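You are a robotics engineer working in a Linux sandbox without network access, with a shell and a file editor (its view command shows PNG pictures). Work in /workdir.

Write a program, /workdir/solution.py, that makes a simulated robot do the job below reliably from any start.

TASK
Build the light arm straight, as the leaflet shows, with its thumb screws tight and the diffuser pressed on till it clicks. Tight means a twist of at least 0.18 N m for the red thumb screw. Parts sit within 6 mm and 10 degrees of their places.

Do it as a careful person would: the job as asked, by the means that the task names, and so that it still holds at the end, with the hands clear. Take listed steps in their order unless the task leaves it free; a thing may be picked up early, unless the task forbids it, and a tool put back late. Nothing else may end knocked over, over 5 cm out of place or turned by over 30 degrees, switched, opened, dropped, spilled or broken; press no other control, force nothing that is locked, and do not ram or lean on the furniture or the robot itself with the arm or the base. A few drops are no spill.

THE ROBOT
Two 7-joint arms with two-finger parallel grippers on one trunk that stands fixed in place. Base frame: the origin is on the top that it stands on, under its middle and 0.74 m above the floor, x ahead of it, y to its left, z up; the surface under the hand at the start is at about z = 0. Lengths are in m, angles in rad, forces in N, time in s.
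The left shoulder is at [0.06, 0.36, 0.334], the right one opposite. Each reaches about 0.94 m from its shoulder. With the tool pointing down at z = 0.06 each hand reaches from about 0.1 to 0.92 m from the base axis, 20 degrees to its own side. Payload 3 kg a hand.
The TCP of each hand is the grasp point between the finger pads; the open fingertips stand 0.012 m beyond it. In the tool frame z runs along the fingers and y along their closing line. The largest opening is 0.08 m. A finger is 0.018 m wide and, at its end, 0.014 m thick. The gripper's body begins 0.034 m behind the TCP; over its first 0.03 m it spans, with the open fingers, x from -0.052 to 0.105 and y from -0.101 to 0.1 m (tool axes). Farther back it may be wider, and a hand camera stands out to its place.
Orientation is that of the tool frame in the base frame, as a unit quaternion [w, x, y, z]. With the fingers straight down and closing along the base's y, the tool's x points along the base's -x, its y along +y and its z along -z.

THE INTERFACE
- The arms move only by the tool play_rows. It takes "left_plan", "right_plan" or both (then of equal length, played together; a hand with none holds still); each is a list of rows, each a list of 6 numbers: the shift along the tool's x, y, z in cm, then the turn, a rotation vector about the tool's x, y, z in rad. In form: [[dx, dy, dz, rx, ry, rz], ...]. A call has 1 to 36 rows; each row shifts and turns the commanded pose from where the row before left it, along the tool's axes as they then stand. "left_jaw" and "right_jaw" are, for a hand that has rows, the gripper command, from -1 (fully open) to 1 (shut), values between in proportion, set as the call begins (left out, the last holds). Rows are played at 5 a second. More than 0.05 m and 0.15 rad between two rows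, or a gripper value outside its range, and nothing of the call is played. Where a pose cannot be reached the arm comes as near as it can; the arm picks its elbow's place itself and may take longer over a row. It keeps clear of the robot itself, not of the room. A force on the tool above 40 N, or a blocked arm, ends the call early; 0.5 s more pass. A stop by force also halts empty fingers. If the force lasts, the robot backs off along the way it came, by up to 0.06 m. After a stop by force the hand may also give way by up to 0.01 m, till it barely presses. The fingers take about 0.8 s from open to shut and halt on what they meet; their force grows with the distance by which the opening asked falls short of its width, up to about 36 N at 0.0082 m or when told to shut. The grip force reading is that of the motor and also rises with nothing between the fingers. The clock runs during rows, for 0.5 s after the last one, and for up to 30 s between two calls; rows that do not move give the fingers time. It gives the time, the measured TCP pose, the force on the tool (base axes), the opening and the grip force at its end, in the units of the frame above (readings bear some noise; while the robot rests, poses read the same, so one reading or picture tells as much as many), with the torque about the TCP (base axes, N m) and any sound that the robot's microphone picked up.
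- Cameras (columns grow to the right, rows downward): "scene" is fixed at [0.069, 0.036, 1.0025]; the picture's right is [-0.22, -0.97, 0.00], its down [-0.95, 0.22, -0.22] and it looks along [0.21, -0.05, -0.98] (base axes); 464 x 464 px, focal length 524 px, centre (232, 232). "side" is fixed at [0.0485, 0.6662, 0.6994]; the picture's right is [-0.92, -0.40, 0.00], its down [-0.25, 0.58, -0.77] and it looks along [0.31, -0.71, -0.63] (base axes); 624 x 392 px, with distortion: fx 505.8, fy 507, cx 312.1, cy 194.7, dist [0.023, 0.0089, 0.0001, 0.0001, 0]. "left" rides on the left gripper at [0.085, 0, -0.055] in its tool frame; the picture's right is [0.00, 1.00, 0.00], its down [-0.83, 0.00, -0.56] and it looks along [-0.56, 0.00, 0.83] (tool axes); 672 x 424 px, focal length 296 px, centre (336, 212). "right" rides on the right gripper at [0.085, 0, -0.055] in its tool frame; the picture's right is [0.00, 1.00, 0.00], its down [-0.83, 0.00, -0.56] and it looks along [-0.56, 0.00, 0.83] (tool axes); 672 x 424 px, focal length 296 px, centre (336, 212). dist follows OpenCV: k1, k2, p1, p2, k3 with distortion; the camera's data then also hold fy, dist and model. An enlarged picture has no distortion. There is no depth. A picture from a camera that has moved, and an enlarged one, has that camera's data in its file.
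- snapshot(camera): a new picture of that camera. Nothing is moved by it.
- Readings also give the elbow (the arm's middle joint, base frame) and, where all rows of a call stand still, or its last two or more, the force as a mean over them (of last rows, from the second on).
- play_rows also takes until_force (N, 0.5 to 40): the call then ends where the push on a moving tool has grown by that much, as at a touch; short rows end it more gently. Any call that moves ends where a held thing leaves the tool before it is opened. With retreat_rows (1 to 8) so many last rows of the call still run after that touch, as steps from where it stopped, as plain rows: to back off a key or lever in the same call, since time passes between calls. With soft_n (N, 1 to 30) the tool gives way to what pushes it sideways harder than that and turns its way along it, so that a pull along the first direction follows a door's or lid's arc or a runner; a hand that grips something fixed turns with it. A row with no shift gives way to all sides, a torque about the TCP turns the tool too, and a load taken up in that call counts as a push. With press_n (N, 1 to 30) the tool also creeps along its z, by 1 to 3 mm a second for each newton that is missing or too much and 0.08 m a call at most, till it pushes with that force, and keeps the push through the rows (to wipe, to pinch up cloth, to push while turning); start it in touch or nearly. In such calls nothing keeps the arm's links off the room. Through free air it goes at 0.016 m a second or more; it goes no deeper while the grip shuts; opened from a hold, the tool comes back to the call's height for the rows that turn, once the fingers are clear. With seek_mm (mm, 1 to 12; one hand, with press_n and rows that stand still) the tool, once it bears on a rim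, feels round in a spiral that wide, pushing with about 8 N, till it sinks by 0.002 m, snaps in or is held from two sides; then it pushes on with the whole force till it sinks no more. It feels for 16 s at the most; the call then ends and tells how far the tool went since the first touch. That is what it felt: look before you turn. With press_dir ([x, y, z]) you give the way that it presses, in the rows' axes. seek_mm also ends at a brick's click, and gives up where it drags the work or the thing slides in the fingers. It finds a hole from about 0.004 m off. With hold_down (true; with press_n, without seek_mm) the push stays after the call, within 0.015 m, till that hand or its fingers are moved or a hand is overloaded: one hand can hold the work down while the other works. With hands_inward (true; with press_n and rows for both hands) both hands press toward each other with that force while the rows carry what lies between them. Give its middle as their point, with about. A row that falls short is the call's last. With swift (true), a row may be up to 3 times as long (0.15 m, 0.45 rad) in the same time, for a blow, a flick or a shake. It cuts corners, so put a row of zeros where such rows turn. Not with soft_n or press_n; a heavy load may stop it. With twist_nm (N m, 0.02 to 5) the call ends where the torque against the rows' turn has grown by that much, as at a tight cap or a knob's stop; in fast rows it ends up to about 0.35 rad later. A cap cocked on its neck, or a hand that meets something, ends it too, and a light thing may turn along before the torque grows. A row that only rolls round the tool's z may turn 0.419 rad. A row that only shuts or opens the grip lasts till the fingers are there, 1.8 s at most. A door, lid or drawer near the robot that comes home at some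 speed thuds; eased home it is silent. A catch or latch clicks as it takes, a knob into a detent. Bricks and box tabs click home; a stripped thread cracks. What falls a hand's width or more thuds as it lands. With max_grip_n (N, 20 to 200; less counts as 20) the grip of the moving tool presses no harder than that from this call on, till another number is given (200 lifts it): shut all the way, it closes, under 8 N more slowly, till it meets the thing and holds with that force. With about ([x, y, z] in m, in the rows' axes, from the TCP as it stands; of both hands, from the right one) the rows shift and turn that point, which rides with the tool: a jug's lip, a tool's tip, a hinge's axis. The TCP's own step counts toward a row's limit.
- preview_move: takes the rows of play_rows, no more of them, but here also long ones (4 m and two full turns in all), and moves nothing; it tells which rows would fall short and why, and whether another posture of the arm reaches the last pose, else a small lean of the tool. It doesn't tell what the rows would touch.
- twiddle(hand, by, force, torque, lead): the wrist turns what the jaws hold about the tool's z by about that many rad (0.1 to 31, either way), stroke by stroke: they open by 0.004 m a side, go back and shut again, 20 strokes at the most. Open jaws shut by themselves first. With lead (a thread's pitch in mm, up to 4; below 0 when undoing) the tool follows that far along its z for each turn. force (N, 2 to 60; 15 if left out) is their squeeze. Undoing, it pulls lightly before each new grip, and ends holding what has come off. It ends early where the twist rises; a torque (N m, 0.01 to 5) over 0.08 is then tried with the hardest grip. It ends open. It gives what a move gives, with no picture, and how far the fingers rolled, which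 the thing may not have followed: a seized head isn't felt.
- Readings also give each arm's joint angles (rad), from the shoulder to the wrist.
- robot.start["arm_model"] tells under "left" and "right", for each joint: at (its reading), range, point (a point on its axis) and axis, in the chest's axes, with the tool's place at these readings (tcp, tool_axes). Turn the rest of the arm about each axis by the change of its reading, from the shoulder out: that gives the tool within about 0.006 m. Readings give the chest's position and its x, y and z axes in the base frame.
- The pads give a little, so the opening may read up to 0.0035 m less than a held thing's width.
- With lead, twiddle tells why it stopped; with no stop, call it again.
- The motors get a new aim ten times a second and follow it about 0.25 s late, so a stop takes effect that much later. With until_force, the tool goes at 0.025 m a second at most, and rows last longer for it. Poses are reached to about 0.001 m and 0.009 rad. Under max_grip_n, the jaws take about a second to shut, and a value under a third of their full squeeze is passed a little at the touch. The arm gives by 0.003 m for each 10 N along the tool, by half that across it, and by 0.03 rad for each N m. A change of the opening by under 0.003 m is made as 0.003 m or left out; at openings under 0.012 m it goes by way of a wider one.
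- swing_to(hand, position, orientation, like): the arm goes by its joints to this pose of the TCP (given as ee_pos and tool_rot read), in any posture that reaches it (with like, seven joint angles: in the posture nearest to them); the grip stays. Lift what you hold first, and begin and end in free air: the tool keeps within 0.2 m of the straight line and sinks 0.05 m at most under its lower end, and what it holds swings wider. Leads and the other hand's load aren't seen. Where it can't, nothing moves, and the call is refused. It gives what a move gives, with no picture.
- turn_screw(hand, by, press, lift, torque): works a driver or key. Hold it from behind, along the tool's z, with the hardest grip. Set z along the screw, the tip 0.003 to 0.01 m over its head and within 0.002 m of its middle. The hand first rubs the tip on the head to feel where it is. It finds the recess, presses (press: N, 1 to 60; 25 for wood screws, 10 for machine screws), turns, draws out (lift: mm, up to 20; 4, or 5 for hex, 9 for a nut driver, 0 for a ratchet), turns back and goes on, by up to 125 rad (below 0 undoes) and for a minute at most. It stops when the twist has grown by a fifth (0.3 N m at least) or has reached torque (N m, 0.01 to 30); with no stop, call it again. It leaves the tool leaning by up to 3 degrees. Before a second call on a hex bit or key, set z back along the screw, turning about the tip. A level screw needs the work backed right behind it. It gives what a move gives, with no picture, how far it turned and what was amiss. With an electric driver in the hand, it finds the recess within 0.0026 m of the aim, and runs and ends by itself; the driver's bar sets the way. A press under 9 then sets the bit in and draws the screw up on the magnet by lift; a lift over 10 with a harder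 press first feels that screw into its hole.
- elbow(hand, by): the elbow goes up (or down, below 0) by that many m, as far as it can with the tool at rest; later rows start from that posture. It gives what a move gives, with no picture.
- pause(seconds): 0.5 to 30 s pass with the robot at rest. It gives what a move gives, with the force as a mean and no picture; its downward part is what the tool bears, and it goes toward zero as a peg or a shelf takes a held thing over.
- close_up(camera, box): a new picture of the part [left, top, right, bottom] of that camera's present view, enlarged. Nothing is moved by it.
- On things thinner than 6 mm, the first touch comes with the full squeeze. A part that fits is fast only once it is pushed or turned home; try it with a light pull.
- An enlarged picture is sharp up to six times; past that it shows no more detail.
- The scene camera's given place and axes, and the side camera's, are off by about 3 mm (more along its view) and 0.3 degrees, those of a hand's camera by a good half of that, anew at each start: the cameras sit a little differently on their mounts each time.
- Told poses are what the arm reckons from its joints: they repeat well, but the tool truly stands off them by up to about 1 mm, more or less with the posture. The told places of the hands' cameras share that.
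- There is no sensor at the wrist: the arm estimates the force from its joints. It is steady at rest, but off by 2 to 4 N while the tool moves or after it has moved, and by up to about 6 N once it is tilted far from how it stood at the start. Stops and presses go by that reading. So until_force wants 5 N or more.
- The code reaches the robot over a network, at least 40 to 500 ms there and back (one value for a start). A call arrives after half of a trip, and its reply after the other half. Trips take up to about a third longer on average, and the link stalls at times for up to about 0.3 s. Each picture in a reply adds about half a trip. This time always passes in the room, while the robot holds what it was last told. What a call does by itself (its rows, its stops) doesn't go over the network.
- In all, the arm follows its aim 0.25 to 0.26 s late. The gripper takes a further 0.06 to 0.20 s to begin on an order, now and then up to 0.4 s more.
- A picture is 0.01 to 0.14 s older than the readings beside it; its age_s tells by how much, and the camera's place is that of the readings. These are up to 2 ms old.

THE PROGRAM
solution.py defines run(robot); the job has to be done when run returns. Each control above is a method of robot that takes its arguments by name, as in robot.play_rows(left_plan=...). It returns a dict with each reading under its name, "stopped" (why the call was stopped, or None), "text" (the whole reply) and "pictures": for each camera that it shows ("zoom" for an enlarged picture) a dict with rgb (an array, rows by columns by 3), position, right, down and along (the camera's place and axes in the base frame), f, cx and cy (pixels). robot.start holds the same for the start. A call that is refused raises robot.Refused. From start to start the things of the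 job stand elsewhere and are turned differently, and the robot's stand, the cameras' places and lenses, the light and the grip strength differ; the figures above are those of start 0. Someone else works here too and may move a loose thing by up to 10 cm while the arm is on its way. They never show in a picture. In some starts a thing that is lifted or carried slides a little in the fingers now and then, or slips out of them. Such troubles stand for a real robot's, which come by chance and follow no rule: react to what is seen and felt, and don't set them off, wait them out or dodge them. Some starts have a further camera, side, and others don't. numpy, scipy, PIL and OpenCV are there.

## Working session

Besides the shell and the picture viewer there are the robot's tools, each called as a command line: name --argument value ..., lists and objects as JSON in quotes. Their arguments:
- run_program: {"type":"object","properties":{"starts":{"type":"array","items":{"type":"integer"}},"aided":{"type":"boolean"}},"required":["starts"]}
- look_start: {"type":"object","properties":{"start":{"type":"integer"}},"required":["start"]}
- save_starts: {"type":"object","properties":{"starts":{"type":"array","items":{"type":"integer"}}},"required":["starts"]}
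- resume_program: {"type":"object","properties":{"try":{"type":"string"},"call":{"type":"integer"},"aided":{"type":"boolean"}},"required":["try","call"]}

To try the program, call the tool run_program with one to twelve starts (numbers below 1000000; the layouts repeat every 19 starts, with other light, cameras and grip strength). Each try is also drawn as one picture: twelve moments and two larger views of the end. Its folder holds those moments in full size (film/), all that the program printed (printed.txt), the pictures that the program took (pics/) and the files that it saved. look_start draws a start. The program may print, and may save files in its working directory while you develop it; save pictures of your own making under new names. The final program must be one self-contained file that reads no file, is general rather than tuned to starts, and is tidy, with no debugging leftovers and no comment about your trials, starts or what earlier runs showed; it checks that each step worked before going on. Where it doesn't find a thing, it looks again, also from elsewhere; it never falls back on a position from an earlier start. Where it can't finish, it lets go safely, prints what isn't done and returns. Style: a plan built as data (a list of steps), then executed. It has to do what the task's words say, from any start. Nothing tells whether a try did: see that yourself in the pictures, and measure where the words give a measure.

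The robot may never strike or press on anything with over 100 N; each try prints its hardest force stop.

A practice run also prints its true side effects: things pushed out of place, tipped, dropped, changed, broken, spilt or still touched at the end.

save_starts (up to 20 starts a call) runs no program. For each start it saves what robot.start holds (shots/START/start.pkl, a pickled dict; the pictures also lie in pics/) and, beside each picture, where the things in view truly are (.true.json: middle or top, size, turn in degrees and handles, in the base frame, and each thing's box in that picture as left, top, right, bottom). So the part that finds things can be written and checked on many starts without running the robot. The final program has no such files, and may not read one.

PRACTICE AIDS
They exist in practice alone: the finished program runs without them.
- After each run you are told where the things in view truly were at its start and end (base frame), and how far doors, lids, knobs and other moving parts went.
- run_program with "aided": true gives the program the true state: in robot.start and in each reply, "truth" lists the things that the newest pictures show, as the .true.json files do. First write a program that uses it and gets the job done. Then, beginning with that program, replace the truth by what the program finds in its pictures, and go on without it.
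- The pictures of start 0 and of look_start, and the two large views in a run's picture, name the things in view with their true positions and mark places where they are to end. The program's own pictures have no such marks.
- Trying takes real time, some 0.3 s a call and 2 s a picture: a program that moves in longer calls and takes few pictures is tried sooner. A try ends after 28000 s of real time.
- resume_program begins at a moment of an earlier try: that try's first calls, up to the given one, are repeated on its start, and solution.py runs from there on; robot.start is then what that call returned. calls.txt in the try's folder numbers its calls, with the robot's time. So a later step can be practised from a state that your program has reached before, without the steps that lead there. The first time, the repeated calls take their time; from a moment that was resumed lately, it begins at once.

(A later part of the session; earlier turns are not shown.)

```bash
cd /workdir && cat src/vision.py src/world.py
```

```text
# ---------------------------------------------------------------- seeing
def likeness(colour, rgb):
    """How much these white-balanced pixels look like the colour: above 0 where they do."""
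    r, g, b = np.moveaxis(np.log(rgb + 0.07), -1, 0)
    if colour == "red":
        return np.minimum(r - g, r - b) - 0.5
    if colour == "gold":
        return np.minimum(g - b - 0.45, r - g + 0.1)
    if colour == "blue":
        return b - r - 0.65
    if colour == "grey":
        return 2 * (r - b + 0.13)
    return (r + g + b) / (3 if colour == "white" else -3)


def camera_pose(picture):
    return frame(picture["position"], picture["along"], picture["right"])


class View:
    """A picture, with the pose of its camera and the colour that grey has in it."""

    def __init__(self, picture, camera, grey):
        self.picture, self.grey, self.shape = picture, grey, picture["rgb"].shape[:2]
        self.camera, self.eye = camera, camera[:3, 3]
        self.f, self.centre = picture["f"], np.array([picture["cx"], picture["cy"]]) - 0.5

    @cached_property
    def rgb(self):
        return cv2.GaussianBlur(self.picture["rgb"].astype(np.float32), (0, 0), 0.6) / np.float32(self.grey)

    def local(self, P):
        return (P - self.eye) @ self.camera[:3, :3]

    def project(self, P):
        d = self.local(P)
        return self.centre + self.f * d[..., :2] / np.maximum(d[..., 2:], 0.004)

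    def pixel(self, P):
        """The size of a pixel at P."""
        return self.local(P)[..., 2] / self.f

    def shows(self, uv, border=0):
        return ((uv >= border) & (uv <= np.array(self.shape[::-1]) - 1 - border)).all(-1)

    def on_level(self, uv, z):
        """The points at height z that these pixels show."""
        d = (np.asarray(uv, float) - self.centre) / self.f
        ray = np.concatenate([d, np.ones_like(d[..., :1])], -1) @ self.camera[:3, :3].T
        return self.eye + ray * ((z - self.eye[2]) / np.minimum(ray[..., 2:], -1e-3))

    def sample(self, image, uv):
        return cv2.remap(image, uv.astype(np.float32), None, cv2.INTER_LINEAR, borderMode=cv2.BORDER_REPLICATE)

    def mask(self, solids, grow=0):
        mask = np.zeros(self.shape, np.uint8)
        for piece, T in solids:
            P = apply(T, piece.corners)
            if self.local(P)[:, 2].max() > 0.004:
                fill(mask, self.project(P))
        return cv2.dilate(mask, np.ones((2 * grow + 1,) * 2, np.uint8)).astype(bool)


def fill(mask, uv, value=1):
    corners = cv2.convexHull(np.clip(uv, -2e4, 2e4).astype(np.float32))
    cv2.fillConvexPoly(mask, np.round(corners * 16).astype(np.int32), value, shift=4)


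def outline(view, pieces, T, spacing):
    """Points along the outline that these pieces have in the view, and its outward normals there."""
    mask, points, normals = np.zeros(view.shape, np.uint8), [], []
    for piece in pieces:
        P = apply(T, piece.corners)
        uv = view.project(P)
        fill(mask, uv)
        ring = cv2.convexHull(uv.astype(np.float32), returnPoints=False)[:, 0]
        after = np.roll(ring, -1)
        edge = uv[after] - uv[ring]
        length = np.linalg.norm(edge, axis=1) + 1e-9
        run = np.cumsum(length)
        steps = np.arange(spacing / 2, run[-1], spacing)
        i = np.searchsorted(run, steps)
        points.append(P[after[i]] + (P[ring[i]] - P[after[i]]) * ((run[i] - steps) / length[i])[:, None])
        normals.append(edge[i, ::-1] * [1, -1] / length[i, None])
    P, normal = np.vstack(points), np.vstack(normals)
    outside = view.project(P) + 1.8 * normal
    keep = view.shows(outside, 5)
    u, v = np.round(outside[keep]).astype(int).T
    keep[keep] = mask[v, u] == 0
    return P[keep], normal[keep]


def hidden(view, P, solids, margin):
    """Which of the points lie behind, or within a margin of being behind, one of the (piece, pose) pairs."""
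    result = np.zeros(len(P), bool)
    for piece, T in solids:
        back = inv(T)
        result |= piece.hides(apply(back, view.eye), apply(back, P), margin)
    return result


def edge_offsets(view, colour, uv, normal, reach):
    """How far out along each normal the colour ends, in pixels, and how clear that edge is."""
    s = np.arange(-reach - 4, reach + 5)
    line = uv[:, None] + s[:, None] * normal[:, None]
    beside = normal[:, None, ::-1] * [1.2, -1.2]
    rgb = sum(view.sample(view.rgb, line + k * beside) for k in (-1, 0, 1)) / 3
    like = likeness(colour, rgb)
    if colour == "white":
        step = np.log(rgb[:, 2:-6] + 0.07) - np.log(rgb[:, 6:-2] + 0.07)
        strength = np.minimum(np.maximum(step.max(-1), -0.6 * step.min(-1)), 0.25) / 0.25
    elif colour == "dark":
        strength = np.minimum(like[:, 2:-6] - like[:, 6:-2], 0.7) / 0.7 * (like[:, 2:-6] > 0.2)
    else:
        like = np.clip(like, -0.3, 0.3)
        strength = (like[:, 2:-6] - like[:, 6:-2]) / 0.6
    best = np.argmax(strength * (1 - 0.5 * (s[4:-4] / (reach + 1)) ** 2), axis=1)
    rows, near = np.arange(len(uv))[:, None], best[:, None] + np.arange(1, 6)
    change = ((rgb[:, 2:] - rgb[:, :-2]) ** 2).sum(-1)[rows, near] ** 2 + 1e-12
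    return (change * s[near + 1]).sum(1) / change.sum(1), strength[rows[:, 0], best]


def outline_errors(view, kind, T, hiders, reach):
    """The visible outline of a thing at T, and how far from it the picture has its edges."""
    pixel = view.pixel(apply(T, kind.middle))
    spacing = max(2.0, kind.radius / pixel / 40)
    found, beneath = [], []
    for colour, pieces in kind.layers.items():
        if colour is not None:
            P, normal = outline(view, pieces, T, spacing)
            seen = ~(hidden(view, P, hiders, 0.7 * MM + pixel) | hidden(view, P, beneath, -0.2 * MM))
            P, normal = P[seen], normal[seen]
            if len(P):
                found.append((P, normal, *edge_offsets(view, colour, view.project(P), normal, reach)))
        beneath += [(piece, T) for piece in pieces]
    return [np.concatenate(column) for column in zip(*found)]


def in_the_way(view, kind, T, solids):
    """Those of the (piece, pose) pairs that could hide some of a thing near T."""
    middle = apply(T, kind.middle)
    return [(piece, at) for piece, at in solids if piece.hides(
        apply(inv(at), view.eye), apply(inv(at), middle[None]), kind.radius + 8 * MM)[0]]


def fit(view, kind, guess, hiders=(), reach=4 * MM, shift=(5 * MM,) * 3, tilt=(0.15,) * 3, prior=None):
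    """The pose near the guess whose outline lies on the picture's edges, and the share of it that does.

    Shift and tilt tell how far from the prior (else the guess) it is expected along and about the base's axes.
    """
    prior = guess if prior is None else prior
    hiders = in_the_way(view, kind, guess, hiders)
    T, blur, pixel = guess, 0.0, view.pixel(apply(guess, kind.middle))
    if pixel <= 0:
        return guess, 0.0
    trust = 1 / np.array([*shift, *tilt, 0.4 * pixel]) ** 2
    for share in (1, 1, 0.7, 0.5, 0.35, 0.25, 0.15, 0.1, 0, 0):
        pixels = max(3, int(share * reach / pixel))
        errors = outline_errors(view, kind, T, hiders, pixels)
        if not errors or len(errors[0]) < 20:
            return guess, 0.0
        P, normal, offset, strength = errors
        d, middle = view.local(P), apply(T, kind.middle)
        way = np.column_stack([normal, -(normal * d[:, :2]).sum(1) / d[:, 2]]) @ view.camera[:3, :3].T
        J = np.column_stack([way, np.cross(P - middle, way), np.ones(len(P))])
        error = offset * view.pixel(P) - blur
        off = np.array([*(middle - apply(prior, kind.middle)), *rotvec(T[:3, :3] @ prior[:3, :3].T), blur])
        step, scale = np.zeros(7), pixels * pixel / 3
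        for _ in range(3):
            weight = np.clip(strength, 0, 0.6) / (1 + ((error - J @ step) / scale) ** 2) ** 2
            weight *= 60 / len(P) / (0.5 * scale + 0.03 * MM) ** 2
            step = np.linalg.solve(J.T @ (weight[:, None] * J) + np.diag(trust), J.T @ (weight * error) - trust * off)
        T = pose(middle + step[:3], rot(step[3:6])) @ pose(-middle) @ T
        blur += step[6]
    return T, np.mean((strength > 0.15) * np.exp(-((error - J @ step) / (0.15 * MM + 0.8 * pixel)) ** 2))


def find_plate(view, size, xs, yaws):
    """The pose of a grey rectangle on the blue table whose middle has its x in this range."""
    cell, best = 2 * MM, (-np.inf, None)
    grid = np.stack(np.meshgrid(np.arange(-0.1, 0.9, cell), np.arange(-0.6, 0.6, cell), [0], indexing="ij"), -1)[:, :, 0]
    for yaw in yaws:
        P = apply(turn(z=yaw), grid)
        uv = view.project(P)
        top = view.sample(likeness("grey", view.rgb), uv)
        top = np.clip(top - np.median(top[100:300, 150:450]), -0.4, 0.4) * view.shows(uv)
        inner, edge, outer = (cv2.boxFilter(top, -1, tuple(int(side / cell) + grow for side in size[::-1]),
                                            normalize=False) for grow in (-10, 0, 10))
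        contrast = np.where((P[..., 0] > xs[0]) & (P[..., 0] < xs[1]), 2 * edge - inner - outer, -np.inf)
        if contrast.max() > best[0]:
            best = contrast.max(), pose(P.reshape(-1, 3)[contrast.argmax()]) @ turn(z=yaw)
    return best[1]


def relative_light(view, known, on_board):
    """The logarithm of each pixel's brightness over that of the ground around it."""
    light = np.log(view.rgb.mean(-1) + 0.07)
    for ground in (known & on_board, known & ~on_board):
        if ground.any():
            light[ground] -= np.median(light[ground])
    light[~known] = 0
    scale = min(1.0, 4 * MM ** -1 * view.pixel(view.on_level(view.centre, 0)) / 16)
    small = cv2.resize(light, None, fx=scale, fy=scale, interpolation=cv2.INTER_AREA)
    around = cv2.medianBlur(np.clip(small * 128 + 128, 0, 255).astype(np.uint8), 27)
    return light - cv2.resize(around / np.float32(128) - 1, light.shape[::-1])


def evidence(view, known, on_board):
    """For each colour, a picture that runs from -1 (surely not) over 0 (can't tell) to 1 (surely so)."""
    maps = {colour: likeness(colour, view.rgb) / 0.2 for colour in ("red", "gold", "blue")}
    plain = -np.max(list(maps.values()), axis=0)
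    light = relative_light(view, known, on_board)
    maps["dark"] = np.minimum((-light - 0.45) / 0.2, plain)
    maps["white"] = np.minimum((light - 0.06) / 0.08, likeness("grey", view.rgb) / 0.2 + 0.5)
    return {colour: (np.clip(image, -1, 1) * known).astype(np.float32) for colour, image in maps.items()}


def stencils(view, kind, T, origin, scale, size):
    """Where each colour of a thing at T shows, in a square patch of the view."""
    patch, beneath = np.zeros((size, size), np.uint8), []
    for number, (colour, pieces) in enumerate(kind.layers.items(), 1):
        for piece in pieces if colour else ():
            P = apply(T, piece.corners)
            if not hidden(view, P.mean(0)[None], beneath, -0.2 * MM)[0]:
                fill(patch, (view.project(P) - origin) * scale, number)
        beneath += [(piece, T) for piece in pieces]
    return {colour: np.float32(patch == number) for number, colour in enumerate(kind.layers, 1) if colour}


def match(view, maps, kind, T, slack):
    """Slides a thing at T on its level to where the evidence for it is greatest: that sum, its share, the pose."""
    middle = apply(T, kind.middle)
    scale = min(1.0, view.pixel(middle) / MM)
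    half, extra = (int(length / view.pixel(middle) * scale) + 2 for length in (1.2 * kind.radius, slack))
    uv = view.project(middle)
    warp = np.column_stack([np.eye(2) * scale, half + extra - uv * scale])
    total = area = 0
    for colour, stencil in stencils(view, kind, T, uv - half / scale, scale, 2 * half + 1).items():
        patch = cv2.warpAffine(maps[colour], warp, (2 * (half + extra) + 1,) * 2)
        total, area = total + cv2.matchTemplate(patch, stencil, cv2.TM_CCORR), area + stencil.sum()
    row, column = np.unravel_index(total.argmax(), total.shape)
    there = view.on_level(uv + (np.array([column, row]) - extra) / scale, middle[2])
    return total.max() * (view.pixel(middle) / scale) ** 2, total.max() / max(area, 1), moved(T, there - middle)


def spots(view, maps, kind, most):
    """Pixels round which there is much of a kind's colours, the likeliest first."""
    image = np.max([maps[colour] for colour in kind.layers if colour], axis=0).clip(0, 1)
    width = kind.radius / view.pixel(view.on_level(view.centre, 0))
    image = cv2.blur(image, (int(width) | 1,) * 2)
    found = []
    while len(found) < most and image.max() > 0.12:
        found.append(np.array(np.unravel_index(image.argmax(), image.shape)[::-1]))
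        cv2.circle(image, found[-1].tolist(), int(1.2 * width), 0, -1)
    return found


# ---------------------------------------------------------------- what is where
COUNT = {BLUE: 1, GOLD: 1, LAMP: 1, SCREW: 3, DIFFUSER: 1}
MOUNTS = Kind("robot's mounts", {None: [block((-60, 95), (-55, 55), (0, 95))]
                                 + [block((-95, 140), (s * 265, s * 455), (0, 25)) for s in (1, -1)]})
HOLDER_SEATS = [pose([x * MM, 68 * MM, 50.5 * MM]) for x in (99.5, 143.5, 187.5)]


class World:
    def __init__(self):
        self.board = self.holder = self.leaflet = None
        self.mounts = Thing(MOUNTS, np.eye(4))
        self.built, self.loose = [], []
        self.last_scores = []

    def set_board(self, T):
        self.board, self.holder = Thing(BOARD, T), Thing(HOLDER, T)

    @property
    def room(self):
        """The far wall's x and the right wall's y."""
        return self.board.middle[:2] + [0.40, -0.62]

    def things(self, without=()):
        return [thing for thing in [self.holder] + self.built + self.loose if thing not in without]

    def solids(self, without=()):
        return [pair for thing in self.things(without) + [self.leaflet, self.mounts] for pair in thing.solids]

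    def inside_board(self, P):
        """How far within the board's edge these points are."""
        low, high = BOARD.corners.min(0), BOARD.corners.max(0)
        return -box_distance(apply(inv(self.board.T), P)[..., :2], low[:2], high[:2])

    def ground(self, P, margin=0.0):
        return np.where(self.inside_board(P) > -margin, BOARD_TOP, 0.0)

    def on_table(self, P):
        return (P[..., 0] > 0.02) & (P[..., 0] < self.room[0]) & (P[..., 1] > self.room[1]) & (P[..., 1] < 0.55)

    def maps(self, view, hiders):
        """The evidence for loose things in a view."""
        ground = view.on_level(np.stack(np.mgrid[:view.shape[0], :view.shape[1]][::-1], -1), BOARD_TOP)
        grow = int(np.clip(2 * MM / view.pixel(view.on_level(view.centre, 0)), 1, 12))
        return evidence(view, self.on_table(ground) & ~view.mask(hiders, grow), self.inside_board(ground) > 0)

    def rested(self, view, kind, T, hiders):
        """Fits a thing once more, now with the knowledge that it lies on the ground."""
        up = max(kind.ups, key=lambda axis: axis @ T[2, :3])
        inside = self.inside_board(apply(T, kind.points))
        flat = kind is not SCREW and up @ T[2, :3] > 0.993 and not inside.min() < 2 * MM < inside.max() + 4 * MM
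        middle = apply(T, kind.middle)
        prior = pose(middle, rot(np.cross(T[:3, :3] @ up, UP)) if flat else np.eye(3)) @ pose(-middle) @ T
        P = apply(prior, kind.points)
        ray = middle - view.eye
        prior = moved(prior, -ray / ray[2] * (P[:, 2] - self.ground(P, -1 * MM)).min())
        tilt = 0.004 if flat else 0.1
        return fit(view, kind, prior, hiders, 2 * MM, (5 * MM, 5 * MM, 1 * MM), (tilt, tilt, 0.2))

    def identify(self, view, maps, kind, uv, hiders):
        """The best pose for a thing of this kind near a pixel, and how well it agrees with the picture."""
        place = view.on_level(uv, BOARD_TOP + 10 * MM)
        place[2] = self.ground(place)
        guesses = []
        for up in kind.ups:
            round_ = kind in (SCREW, DIFFUSER) and abs(up[2]) > 0.9
            tried = [match(view, maps, kind, kind.lying(up, yaw, place), kind.radius)
                     for yaw in np.arange(1 if round_ else 24) * np.pi / 12]
            best = int(np.argmax([total for total, _, _ in tried]))
            guesses += [tried[best]] + ([tried[best - 12]] if kind.fork else [])
        fits = []
        for total, _, T in guesses:
            if total > 0.6 * max(guess[0] for guess in guesses):
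                for spin in (0, np.pi / 8) if kind is SCREW else (0,):
                    found = fit(view, kind, T @ turn(z=spin), hiders, 5 * MM, (8 * MM, 8 * MM, 4 * MM), (0.2,) * 3)[0]
                    fits.append(self.rested(view, kind, found, hiders))
        for seat in HOLDER_SEATS if kind is SCREW else ():
            T = self.holder.T @ seat
            if np.linalg.norm(view.project(T[:3, 3]) - uv) * view.pixel(T[:3, 3]) < 0.025:
                fits += [fit(view, kind, T @ turn(z=spin), hiders, 4 * MM, (2 * MM, 2 * MM, 1 * MM), (0.02, 0.02, 1))
                         for spin in (0, np.pi / 8)]
        sums = [match(view, maps, kind, T, 0) for T, _ in fits]
        most = max([1e-9] + [total for total, _, _ in sums])
        rated = [((share + total / most) / 2 * np.clip(filled / 0.4, 0, 1) * np.clip(share / 0.4, 0, 1), T)
                 for (T, share), (total, filled, _) in zip(fits, sums)]
        return max(rated, key=lambda pair: pair[0], default=(0.0, None))

    def detect(self, view, maps, kind, count, hiders):
        """Up to so many things of a kind that the view shows. They are struck out of the evidence."""
        found, passed = [], 0
        while len(found) < count and passed < 3:
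            candidates = spots(view, maps, kind, passed + 1)
            if len(candidates) <= passed:
                break
            score, T = self.identify(view, maps, kind, candidates[passed], hiders)
            self.last_scores.append((kind.name, round(float(score), 2)))
            if score < 0.6:
                passed += 1
                continue
            found.append(Thing(kind, T))
            hiders = hiders + found[-1].solids
            covered = view.mask(found[-1].solids, 2)
            for image in maps.values():
                image[covered] = 0
        return found
```

```bash
cd /workdir && cat src/arms.py src/eyes.py src/debug.py src/e8.py dev.py
```

```text
# ---------------------------------------------------------------- moving
OTHER = {"left": "right", "right": "left"}
PARKED = {"left": tool_down([0.42, 0.39, 0.33], 0), "right": tool_down([0.42, -0.38, 0.33], 0)}
CLUTTER_TOP = 0.06
LEAFLET_TOP = 0.27


class Trouble(Exception):
    """Something did not go as planned."""


def discomfort(Q):
    """What speaks against each posture: joints near their ends, the elbow and wrist far off the arm's plane."""
    slack = np.minimum(Q - JOINT_LOW, JOINT_HIGH - Q)
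    return (0.08 / slack).sum(-1) + Q[..., 2] ** 2 * 0.6 + Q[..., 4] ** 2 * 0.25 + Q[..., 0] ** 2 * 0.2


class Arms:
    """Moves the arms clear of the room and of each other, and keeps track of them and of what they hold."""

    def __init__(self, robot, world):
        self.robot, self.world = robot, world
        self.reading = dict(robot.start)
        self.aim = {hand: self.tool(hand) for hand in HANDS}
        self.held, self.hold = dict.fromkeys(HANDS), dict.fromkeys(HANDS)
        self.refused = {hand: [] for hand in HANDS}
        self.dice = np.random.default_rng(0)

    def tool(self, hand):
        w, x, y, z = self.reading[hand + "_tool_rot"]
        return pose(self.reading[hand + "_ee_pos"], Rotation.from_quat([x, y, z, w]).as_matrix())

    def joints(self, hand):
        return np.array(self.reading[hand + "_joint angles"])

    def opening(self, hand):
        return self.reading[hand + "_gripper_width"]

    def solids(self, camera):
        """What this camera can see of the arms, as (piece, pose) pairs: of its own hand, only the fingers."""
        return [pair for hand in HANDS for pair in link_solids(hand, self.joints(hand))
                + hand_solids(self.tool(hand), self.opening(hand))[:4 if hand == camera else None]]

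    def call(self, control, **arguments):
        reply = getattr(self.robot, control)(**arguments)
        self.reading.update(reply)
        for hand in HANDS:
            if self.held[hand]:
                self.held[hand].T = self.tool(hand) @ self.hold[hand]
        return reply

    def take(self, hand, thing):
        """Notes that the hand holds this thing where it now is, or nothing."""
        self.held[hand] = thing
        self.hold[hand] = inv(self.tool(hand)) @ thing.T if thing else None

    def clearance(self, hand, Q, other, with_hand=True):
        """For each posture, the least distance to the room, to the arm itself and to the other arm."""
        frames = link_frames(hand, Q)
        centres = balls(frames)
        chosen = (BALL_LINK >= 3) & (with_hand | (BALL_LINK < 8))
        C, R = centres[:, chosen], BALL_RADIUS[chosen]
        if with_hand and self.held[hand]:
            load = apply(self.hold[hand], self.held[hand].kind.extremes)
            load = np.einsum("nij,bj->nbi", frames[:, 8, :3, :3], load) + frames[:, None, 8, :3, 3]
            C, R = np.concatenate([C, load], 1), np.concatenate([R, np.zeros(load.shape[1])])
        gaps = [box_distance(C, (-0.25, -0.08, 0), (0.03, 0.08, 1.4)), box_distance(C, (-0.06, -0.06, 0), (0.1, 0.06, 0.1)),
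                box_distance(C, (-1, 0.66, 0), (2, 2, 1.0))]
        if self.world.leaflet:
            far, right = self.world.room
            gaps += [C[..., 2] - CLUTTER_TOP + 0.012, self.world.leaflet.distance(C), far - C[..., 0], C[..., 1] - right,
                     box_distance(C, (far - 0.25, -2, 0.73), (2, 2, 2))]
        else:
            gaps += [box_distance(C, (0.42, -1, 0), (2, 1, LEAFLET_TOP)), C[..., 2] - CLUTTER_TOP, C[..., 1] + 0.54,
                     box_distance(C, (0.44, -2, 0.73), (2, 2, 2))]
        least = (np.min(gaps, axis=0) - R).min(1)
        theirs = balls(link_frames(OTHER[hand], other))[0]
        apart = np.linalg.norm(C[:, :, None] - theirs, axis=-1) - R[:, None] - BALL_RADIUS
        outer, inner = BALL_LINK >= 6, BALL_LINK <= 2
        own = (np.linalg.norm(centres[:, outer, None] - centres[:, None, inner], axis=-1)
               - BALL_RADIUS[outer, None] - BALL_RADIUS[inner] - 0.02)
        return np.min([least, apart.min((1, 2)), own.min((1, 2))], axis=0)

    def postures(self, hand, poses, other=None, roll=0.15):
        """Good postures for a hover pose and for close poses that the tool goes on to, and their cost; or None."""
        other = self.joints(OTHER[hand]) if other is None else other
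        slack = np.array([0.12] * 6 + [roll])
        options = [Q[((Q > JOINT_LOW + slack) & (Q < JOINT_HIGH - slack)).all(1)] for Q in (postures(hand, T) for T in poses)]
        if not all(len(Q) for Q in options):
            return None
        chains = [options[-1]]
        for Q in options[-2::-1]:
            chains.insert(0, Q[cKDTree(Q).query(chains[0])[1]])
        chains = np.stack(chains, 1)
        cost = discomfort(chains).mean(1)
        good = np.abs(np.diff(chains, axis=1)).max((1, 2), initial=0) < 0.9
        for q in self.refused[hand]:
            good &= np.abs(chains - q).max(2).min(1) > 0.2
        order = cost + 0.1 * np.linalg.norm(chains[:, 0] - self.joints(hand), axis=1)
        for _ in range(12):
            if not good.any():
                break
            best = np.where(good, order, np.inf).argmin()
            chain = chains[best]
            if (self.clearance(hand, chain[:1], other)[0] > 0.006
                    and self.clearance(hand, chain, other, with_hand=False).min() > 0.012):
                return chain, cost[best]
            good &= np.abs(chains[:, -1] - chain[-1]).max(1) > 0.25
        return None

    def passable(self, hand, a, b, ends):
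        """Whether a swing from posture a to b stays clear. Near the ends of the whole way it may come as close as they do."""
        Q = np.linspace(a, b, int(np.abs(b - a).max() / 0.04) + 3)
        P = link_frames(hand, Q)[:, 8, :3, 3]
        along = unit(P[-1] - P[0])
        astray = np.linalg.norm(P - P[0] - np.clip((P - P[0]) @ along, 0, np.linalg.norm(P[-1] - P[0]))[:, None] * along, axis=1)
        if astray.max() > 0.15 or P[:, 2].min() < min(P[0, 2], P[-1, 2]) - 0.035:
            return False
        needed = np.min([np.minimum(0.025, room - 0.003 + 0.04 * np.linalg.norm(Q - q, axis=1)) for q, room in ends], axis=0)
        other = self.joints(OTHER[hand])
        return all((self.clearance(hand, Q[k::4], other) > needed[k::4]).all() for k in (2, 0, 1, 3)[:len(Q)] if k < len(Q))

    def path(self, hand, goal):
        """Postures through which the arm can swing to the goal, or None."""
        start = self.joints(hand)
        ends = [(q, self.clearance(hand, q[None], self.joints(OTHER[hand]))[0]) for q in (start, goal)]
        if self.passable(hand, start, goal, ends):
            return [goal]
        branches = [[[start]], [[goal]]]
        for attempt in range(400):
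            via = start + (goal - start) * self.dice.uniform(0.1, 0.9) + self.dice.normal(0, 0.06 + 0.003 * attempt, 7)
            via = np.clip(via, JOINT_LOW + 0.15, JOINT_HIGH - 0.15)
            if self.clearance(hand, via[None], self.joints(OTHER[hand]))[0] < 0.025:
                continue
            links = []
            for ways in branches:
                nearest = sorted(ways, key=lambda way: np.linalg.norm(way[-1] - via) + len(way))[:3]
                links.append(next((way for way in nearest if self.passable(hand, way[-1], via, ends)), None))
                if links[-1]:
                    ways.append(links[-1] + [via])
            if all(links):
                return links[0][1:] + [via] + links[1][::-1]
        return None

    def swing(self, hand, q, T):
        """Takes the arm through free air to posture q, which has the tool at T. False if there is no way."""
        way = self.path(hand, q)
        for via in way or ():
            target = T if via is way[-1] else tool_at(hand, via)
            x, y, z, w = Rotation.from_matrix(target[:3, :3]).as_quat().tolist()
            try:
                reply = self.call("swing_to", hand=hand, position=target[:3, 3].tolist(), orientation=[w, x, y, z],
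                                  like=via.tolist())
            except self.robot.Refused:
                self.refused[hand].append(via)
                return self.swing(hand, q, T) if via is not way[-1] else False
            self.aim[hand] = self.tool(hand) if reply["stopped"] else target
            if reply["stopped"]:
                raise Trouble(f"the {hand} arm was stopped: {reply['stopped']}")
        return way is not None

    def go(self, hand, poses, roll=0.15):
        """Takes the tool to the first pose, in a posture from which it can go on to the others. False if it can't."""
        for _ in range(3):
            found = self.postures(hand, poses, roll=roll)
            if found is None:
                return False
            if self.swing(hand, found[0][0], poses[0]):
                rows = [row for a, b in zip(poses, poses[1:]) for row in rows_between(a, b, 0.03)]
                if not rows or "every row is in reach" in self.robot.preview_move(**{hand + "_plan": rows})["text"]:
                    return True
            self.refused[hand].append(found[0][-1])
        return False

    def line(self, hand, T, step=0.025, **options):
        """Moves the tool straight to T. True if something stopped it on the way."""
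        reply = self.call("play_rows", **{hand + "_plan": rows_between(self.aim[hand], T, step)}, **options)
        short = bool(reply["stopped"]) or gap(self.tool(hand), T)[0] > 0.008
        self.aim[hand] = self.tool(hand) if short else T
        return short

    def shift(self, hand, by, step=0.025, **options):
        return self.line(hand, moved(self.aim[hand], by), step, **options)

    def settle(self, hand, T, within=0.25 * MM):
        """Corrects the aim till the tool reads T."""
        for _ in range(3):
            distance, angle = gap(self.tool(hand), T)
            if distance < within and angle < 12 * within:
                return
            if self.line(hand, T @ inv(self.tool(hand)) @ self.aim[hand]):
                raise Trouble(f"the {hand} hand met something")

    def jaws(self, hand, opening, **options):
        command = float(np.clip(1 - opening / 0.04, -1, 1))
        return self.call("play_rows", **{hand + "_plan": [[0.0] * 6], hand + "_jaw": command}, **options)

    def park(self, hand):
        if gap(self.tool(hand), PARKED[hand])[0] > 0.01 and not self.go(hand, [PARKED[hand]]):
            raise Trouble(f"the {hand} arm finds no way to its parking place")


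def rows_between(A, B, step):
    distance, angle = gap(A, B)
    count = int(np.clip(np.ceil(max(distance / step, angle / 0.1)), 1, 36))
    swivel = rotvec(A[:3, :3].T @ B[:3, :3]) / count
    stride = A[:3, :3].T @ (B[:3, 3] - A[:3, 3]) / count
    return [[*(100 * rot(-k * swivel) @ stride).tolist(), *swivel.tolist()] for k in range(count)]


class Eyes:
    """Takes views with the cameras, allowing for how each one really sits on its mount."""

    def __init__(self, robot, arms, world):
        self.robot, self.arms, self.world = robot, arms, world
        self.lens, self.told, self.grey = {}, {}, {}
        self.error = {camera: np.eye(4) for camera in ("scene",) + HANDS}
        for camera in self.error:
            picture = self.lens[camera] = robot.snapshot(camera=camera)["pictures"][camera]
            self.told[camera] = inv(self.carrier(camera)) @ camera_pose(picture)
            self.grey[camera] = np.full(3, np.median(picture["rgb"]))

    def carrier(self, camera):
        return np.eye(4) if camera == "scene" else self.arms.tool(camera)

    def expected(self, camera, carrier=None):
        """The geometry of the camera's whole view as it now stands, or as it would with its hand at that pose."""
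        carrier = self.carrier(camera) if carrier is None else carrier
        return View(self.lens[camera], carrier @ self.error[camera] @ self.told[camera], self.grey[camera])

    def view(self, camera, points=None, border=0.0):
        """A new picture, enlarged to show these points with a border round them."""
        whole = self.expected(camera)
        size = np.array(whole.shape[::-1])
        low, span = np.zeros(2), size
        if points is not None:
            uv = whole.project(points)
            extent = np.ptp(uv, axis=0) + 2 * border / abs(whole.pixel(points.mean(0)))
            span = size * np.clip((extent / size).max(), 1 / 6, 1)
            low = np.clip((uv.min(0) + uv.max(0) - span) / 2, 0, size - span)
        box = np.round([*low, *(low + span)]).astype(int).tolist()
        picture = self.robot.close_up(camera=camera, box=box)["pictures"]["zoom"]
        view = View(picture, whole.camera, self.grey[camera])
        if self.world.leaflet:
            bare = view.mask(self.world.board.solids) & ~view.mask(self.world.solids() + self.arms.solids(camera), 5)
            if bare.mean() > 0.15:
                self.grey[camera] = np.median(picture["rgb"][bare], axis=0)
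        return View(picture, whole.camera, self.grey[camera])


# ================================================================ development add-on (not part of the final program)
import pickle as _pk, time as _time, sys as _sys
np.set_printoptions(precision=4, suppress=True, linewidth=170)
_LOG = open("log.txt", "w")
_N = dict(view=0, call=0)
def log(*a):
    print(*a, file=_LOG, flush=True)
def desc(T):
    return '%s yaw %.2f up %s' % (np.round(T[:3, 3] * 1000, 2), np.degrees(yaw_of(T)), np.round(T[2, :3], 3))
_call = Arms.call
def _logged_call(self, control, **k):
    t0 = _time.time()
    try:
        r = _call(self, control, **k)
    except self.robot.Refused as e:
        log('   REFUSED', control, {a: np.round(b, 3) if a in ('position', 'like') else b for a, b in k.items() if 'plan' not in a}, str(e)[:200]); raise
    h = k.get('hand') or ('left' if 'left_plan' in k else 'right')
    opt = {a: (len(b) if 'plan' in a else b) for a, b in k.items() if a not in ('position', 'orientation', 'like', 'hand')}
    log('  %6.1f %s %s %s -> %s F%s w %.4f gf %.0f' % (r['time_s'], control, h, opt, np.round(np.array(r[h + '_ee_pos']) * 1000, 1), r[h + '_contact_force'], r[h + '_gripper_width'], r[h + '_gripper_force']),
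        ('q%s' % np.round(r[h + '_joint angles'], 2)) if control == 'swing_to' else '', '(%.1fs)' % (_time.time() - t0))
    known = ('hardest press', 'stops so far', 'time_s', 'left_', 'right_', 'chest', 'left joints', 'right joints')
    for l in r['text'].split('\n'):
        if l and not l.startswith(known): log('         >>', l[:260])
    if r['stopped']: log('         stopped:', r['stopped'])
    return r
Arms.call = _logged_call
_view = Eyes.view
def _logged_view(self, camera, points=None, border=0.0):
    v = _view(self, camera, points, border)
    _N['view'] += 1; v.number = _N['view']
    w = self.world
    pic = dict(v.picture); pic['rgb'] = cv2.imencode('.png', pic['rgb'])[1]
    _pk.dump(dict(picture=pic, camera=v.camera, grey=v.grey, name=camera, error=self.error[camera],
                  reading={k: x for k, x in self.arms.reading.items() if k not in ('pictures', 'arm_model')},
                  board=w.board and w.board.T, leaflet=w.leaflet and w.leaflet.T,
                  built=[(t.kind.name, t.T) for t in w.built], loose=[(t.kind.name, t.T) for t in w.loose]), open('v%03d.pkl' % v.number, 'wb'))
    log('  view %d %s f %.0f' % (v.number, camera, v.f))
    return v
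Eyes.view = _logged_view


def run(robot):
    w=World(); a=Arms(robot,w)
    for h in HANDS:
        T=a.tool(h); a.shift(h,[0,0,max(0,0.33-T[2,3])])
    for h in HANDS: a.park(h)
    e=Eyes(robot,a,w)
    area=np.array([[x,y,0] for x in (0.12,0.62) for y in (-0.4,0.4)])
    v=e.view('scene',area)
    B=find_plate(v,(0.24,0.54),(0.2,0.5),np.radians([-4,-2,0,2,4]))
    T=B@turn(z=-np.pi/2)@pose(-BOARD.middle); T[2,3]=BOARD_TOP
    e.grey['scene']=np.median(v.picture['rgb'][v.mask([(BOARD.solids[0],T)])],0); v=View(v.picture,v.camera,e.grey['scene'])
    flat=dict(shift=(0.02,0.02,1e-4),tilt=(1e-3,1e-3,0.1)); rob=a.solids()
    T,qb=fit(v,BOARD,T,rob,8*MM,**flat); w.set_board(T); w.built=[Thing(GRIP,T)]
    L=find_plate(v,(0.06,0.42),(B[0,3]+0.15,B[0,3]+0.3),np.radians(np.arange(-12,13,2)))@pose([-0.03,0,0])
    L,ql=fit(v,LEAFLET,L,rob,10*MM,**flat); w.leaflet=Thing(LEAFLET,L)
    for y in (1,-1): e.view('scene',np.array([[x,yy*y,0] for x in (0.12,0.56) for yy in (-0.04,0.38)]))
    for h in HANDS:
        for o in (0.08,0.03,0):
            a.jaws(h,o,max_grip_n=20); e.view(h,apply(a.tool(h),[[0,s*(o/2+0.012),z] for s in (1,-1) for z in (-0.008,0.012)]),0.008)
        a.jaws(h,0.08)
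    g=w.built[0]
    for h in HANDS:
        p=g.T[:3,3]+[0,0.04,0.11]
        for hd in (0,90,180,-90):
            if a.go(h,[tool_down(p,np.radians(hd))]): e.view(h,g.points,0.015)
            else: log('no',h,hd)
        a.park(h)
    h='right'
    for t in robot.start['truth']:
        if t['name'] in [k.name for k in COUNT] and abs(t['centre'][1])<0.23 and t['centre'][0]<0.43:
            c=np.array(t['centre']); log(t)
            hh='left' if c[1]>0 else 'right'
            if hh!=h: a.park(h); h=hh
            for hd in (0,90,180):
                if a.go(h,[tool_down([c[0],c[1],0.115],np.radians(t['yaw']+hd))]): e.view(h,c[None],max(t['size'])/2+0.008)
                else: log('no',h,hd)
    t=[t for t in robot.start['truth'] if 'diffuser' in t['name']][0]; c=np.array(t['centre'])
    a.park('left'); h='right'
    if a.go(h,[tool_down([c[0],c[1],0.115],0),tool_down([c[0],c[1],c[2]+0.006],0)]):
        a.jaws(h,0.065); a.line(h,tool_down([c[0],c[1],c[2]+0.006],0),until_force=8); a.jaws(h,0,max_grip_n=20); a.shift(h,[0,0,0.1])
        e.view(h,a.tool(h)[None,:3,3],0.035)
        a.go(h,[tool_down([0.33,-0.06,0.27],np.pi/2)])
        cam=frame([0.33,0.16,0.262],[0,-1,0],[1,0,0]); a.go('left',[cam@inv(e.told['left'])])
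        e.view('left',np.array([[0.33,-0.06,0.265]]),0.028)
        a.go(h,[frame([0.33,-0.06,0.27],[0,0.77,-0.64],[0,-1,-1])]); e.view('left',np.array([[0.33,-0.06,0.265]]),0.032)
        a.park('left')
        a.go(h,[tool_down([c[0],c[1],0.115],0)]); a.line(h,tool_down([c[0],c[1],c[2]+0.003],0),until_force=6); a.jaws(h,0.065); a.shift(h,[0,0,0.1])
import pickle,json,glob,os,sys,time
for f in ('head','kin','shapes','vision','world','arms','eyes'):
    if os.path.exists(f'/workdir/src/{f}.py'): exec(compile(open(f'/workdir/src/{f}.py').read(),f'/workdir/src/{f}.py','exec'))
np.set_printoptions(precision=4,suppress=True,linewidth=170)
def load(path):
    if path.endswith('.pkl'): return pickle.load(open(path,'rb'))
    p=json.load(open(path[:-4]+'.json')); p={k:(np.array(v) if isinstance(v,list) else v) for k,v in p.items()}
    p['rgb']=cv2.imread(path)[...,::-1].copy(); return p
def proj(pic,P):
    d=np.asarray(P,float)-pic['position']; z=d@pic['along']
    return np.stack([pic['cx']+pic['f']*(d@pic['right'])/z, pic['cy']+pic['f']*(d@pic['down'])/z],-1),z
def tile(ims,cols,name,scale=1):
    if scale!=1: ims=[cv2.resize(i,None,fx=scale,fy=scale,interpolation=cv2.INTER_AREA) for i in ims]
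    h=max(i.shape[0] for i in ims); w=max(i.shape[1] for i in ims)
    W=np.zeros((h*((len(ims)+cols-1)//cols),w*cols,3),np.uint8)
    for k,im in enumerate(ims): W[k//cols*h:k//cols*h+im.shape[0],k%cols*w:k%cols*w+im.shape[1]]=im
    cv2.imwrite(f'/workdir/tmp/{name}.png',W[...,::-1])
def wire(im,pic,solids,col=(0,255,0)):
    for s,T in solids:
        uv,z=proj(pic,apply(T,s.corners))
        if z.min()<0.005: continue
        cv2.polylines(im,[np.round((cv2.convexHull(uv.astype(np.float32))-0.5)*16).astype(np.int32)],True,col,1,cv2.LINE_AA,4)
    return im
def mkview(pic,grey=(140,145,140)): return View(pic,camera_pose(pic),grey)
def show(view,items,hiders=(),k=1,text=None):
    im=np.clip(view.rgb*145,0,255).astype(np.uint8)
    if k!=1: im=cv2.resize(im,None,fx=k,fy=k,interpolation=cv2.INTER_CUBIC)
    for kind,T in items:
        e=outline_errors(view,kind,T,in_the_way(view,kind,T,hiders),3)
        if not e: continue
        P,n,off,st=e; uv=(view.project(P)+0.5)*k-0.5
        for p,o,s in zip(uv,off,st):
            c=(255,0,255) if s<0.15 else (0,255,0) if abs(o)<1.3 else (255,255,0)
            cv2.circle(im,tuple(np.round(p*16).astype(int)),14,c,-1,cv2.LINE_AA,4)
    if text: cv2.putText(im,text,(3,16),0,0.55,(255,255,0),1,cv2.LINE_AA)
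    return im
def desc(T):
    return '%s yaw %.2f up %s'%(np.round(T[:3,3]*1000,2),np.degrees(yaw_of(T)),np.round(np.degrees(np.arcsin(np.clip(T[2,:2],-1,1))),2))
KINDS={k.name:k for k in (BLUE,GOLD,LAMP,SCREW,DIFFUSER,GRIP)}
class Rec:
    def __init__(s,run,n):
        d=pickle.load(open(f'/workdir/runs/{run}/v{n:03d}.pkl','rb')); s.d=d
        pic=dict(d['picture']); pic['rgb']=cv2.imdecode(pic['rgb'],1); s.pic=pic
        s.view=View(pic,d['camera'],d['grey']); s.name=d['name']
        w=s.world=World()
        if d['board'] is not None: w.set_board(d['board'])
        if d['leaflet'] is not None: w.leaflet=Thing(LEAFLET,d['leaflet'])
        w.built=[Thing(KINDS[k],T) for k,T in d['built']]; w.loose=[Thing(KINDS[k],T) for k,T in d['loose']]
        class R: start=d['reading']
        s.arms=Arms(R,w); s.tool=s.arms.tool(s.name) if s.name!='scene' else None
```

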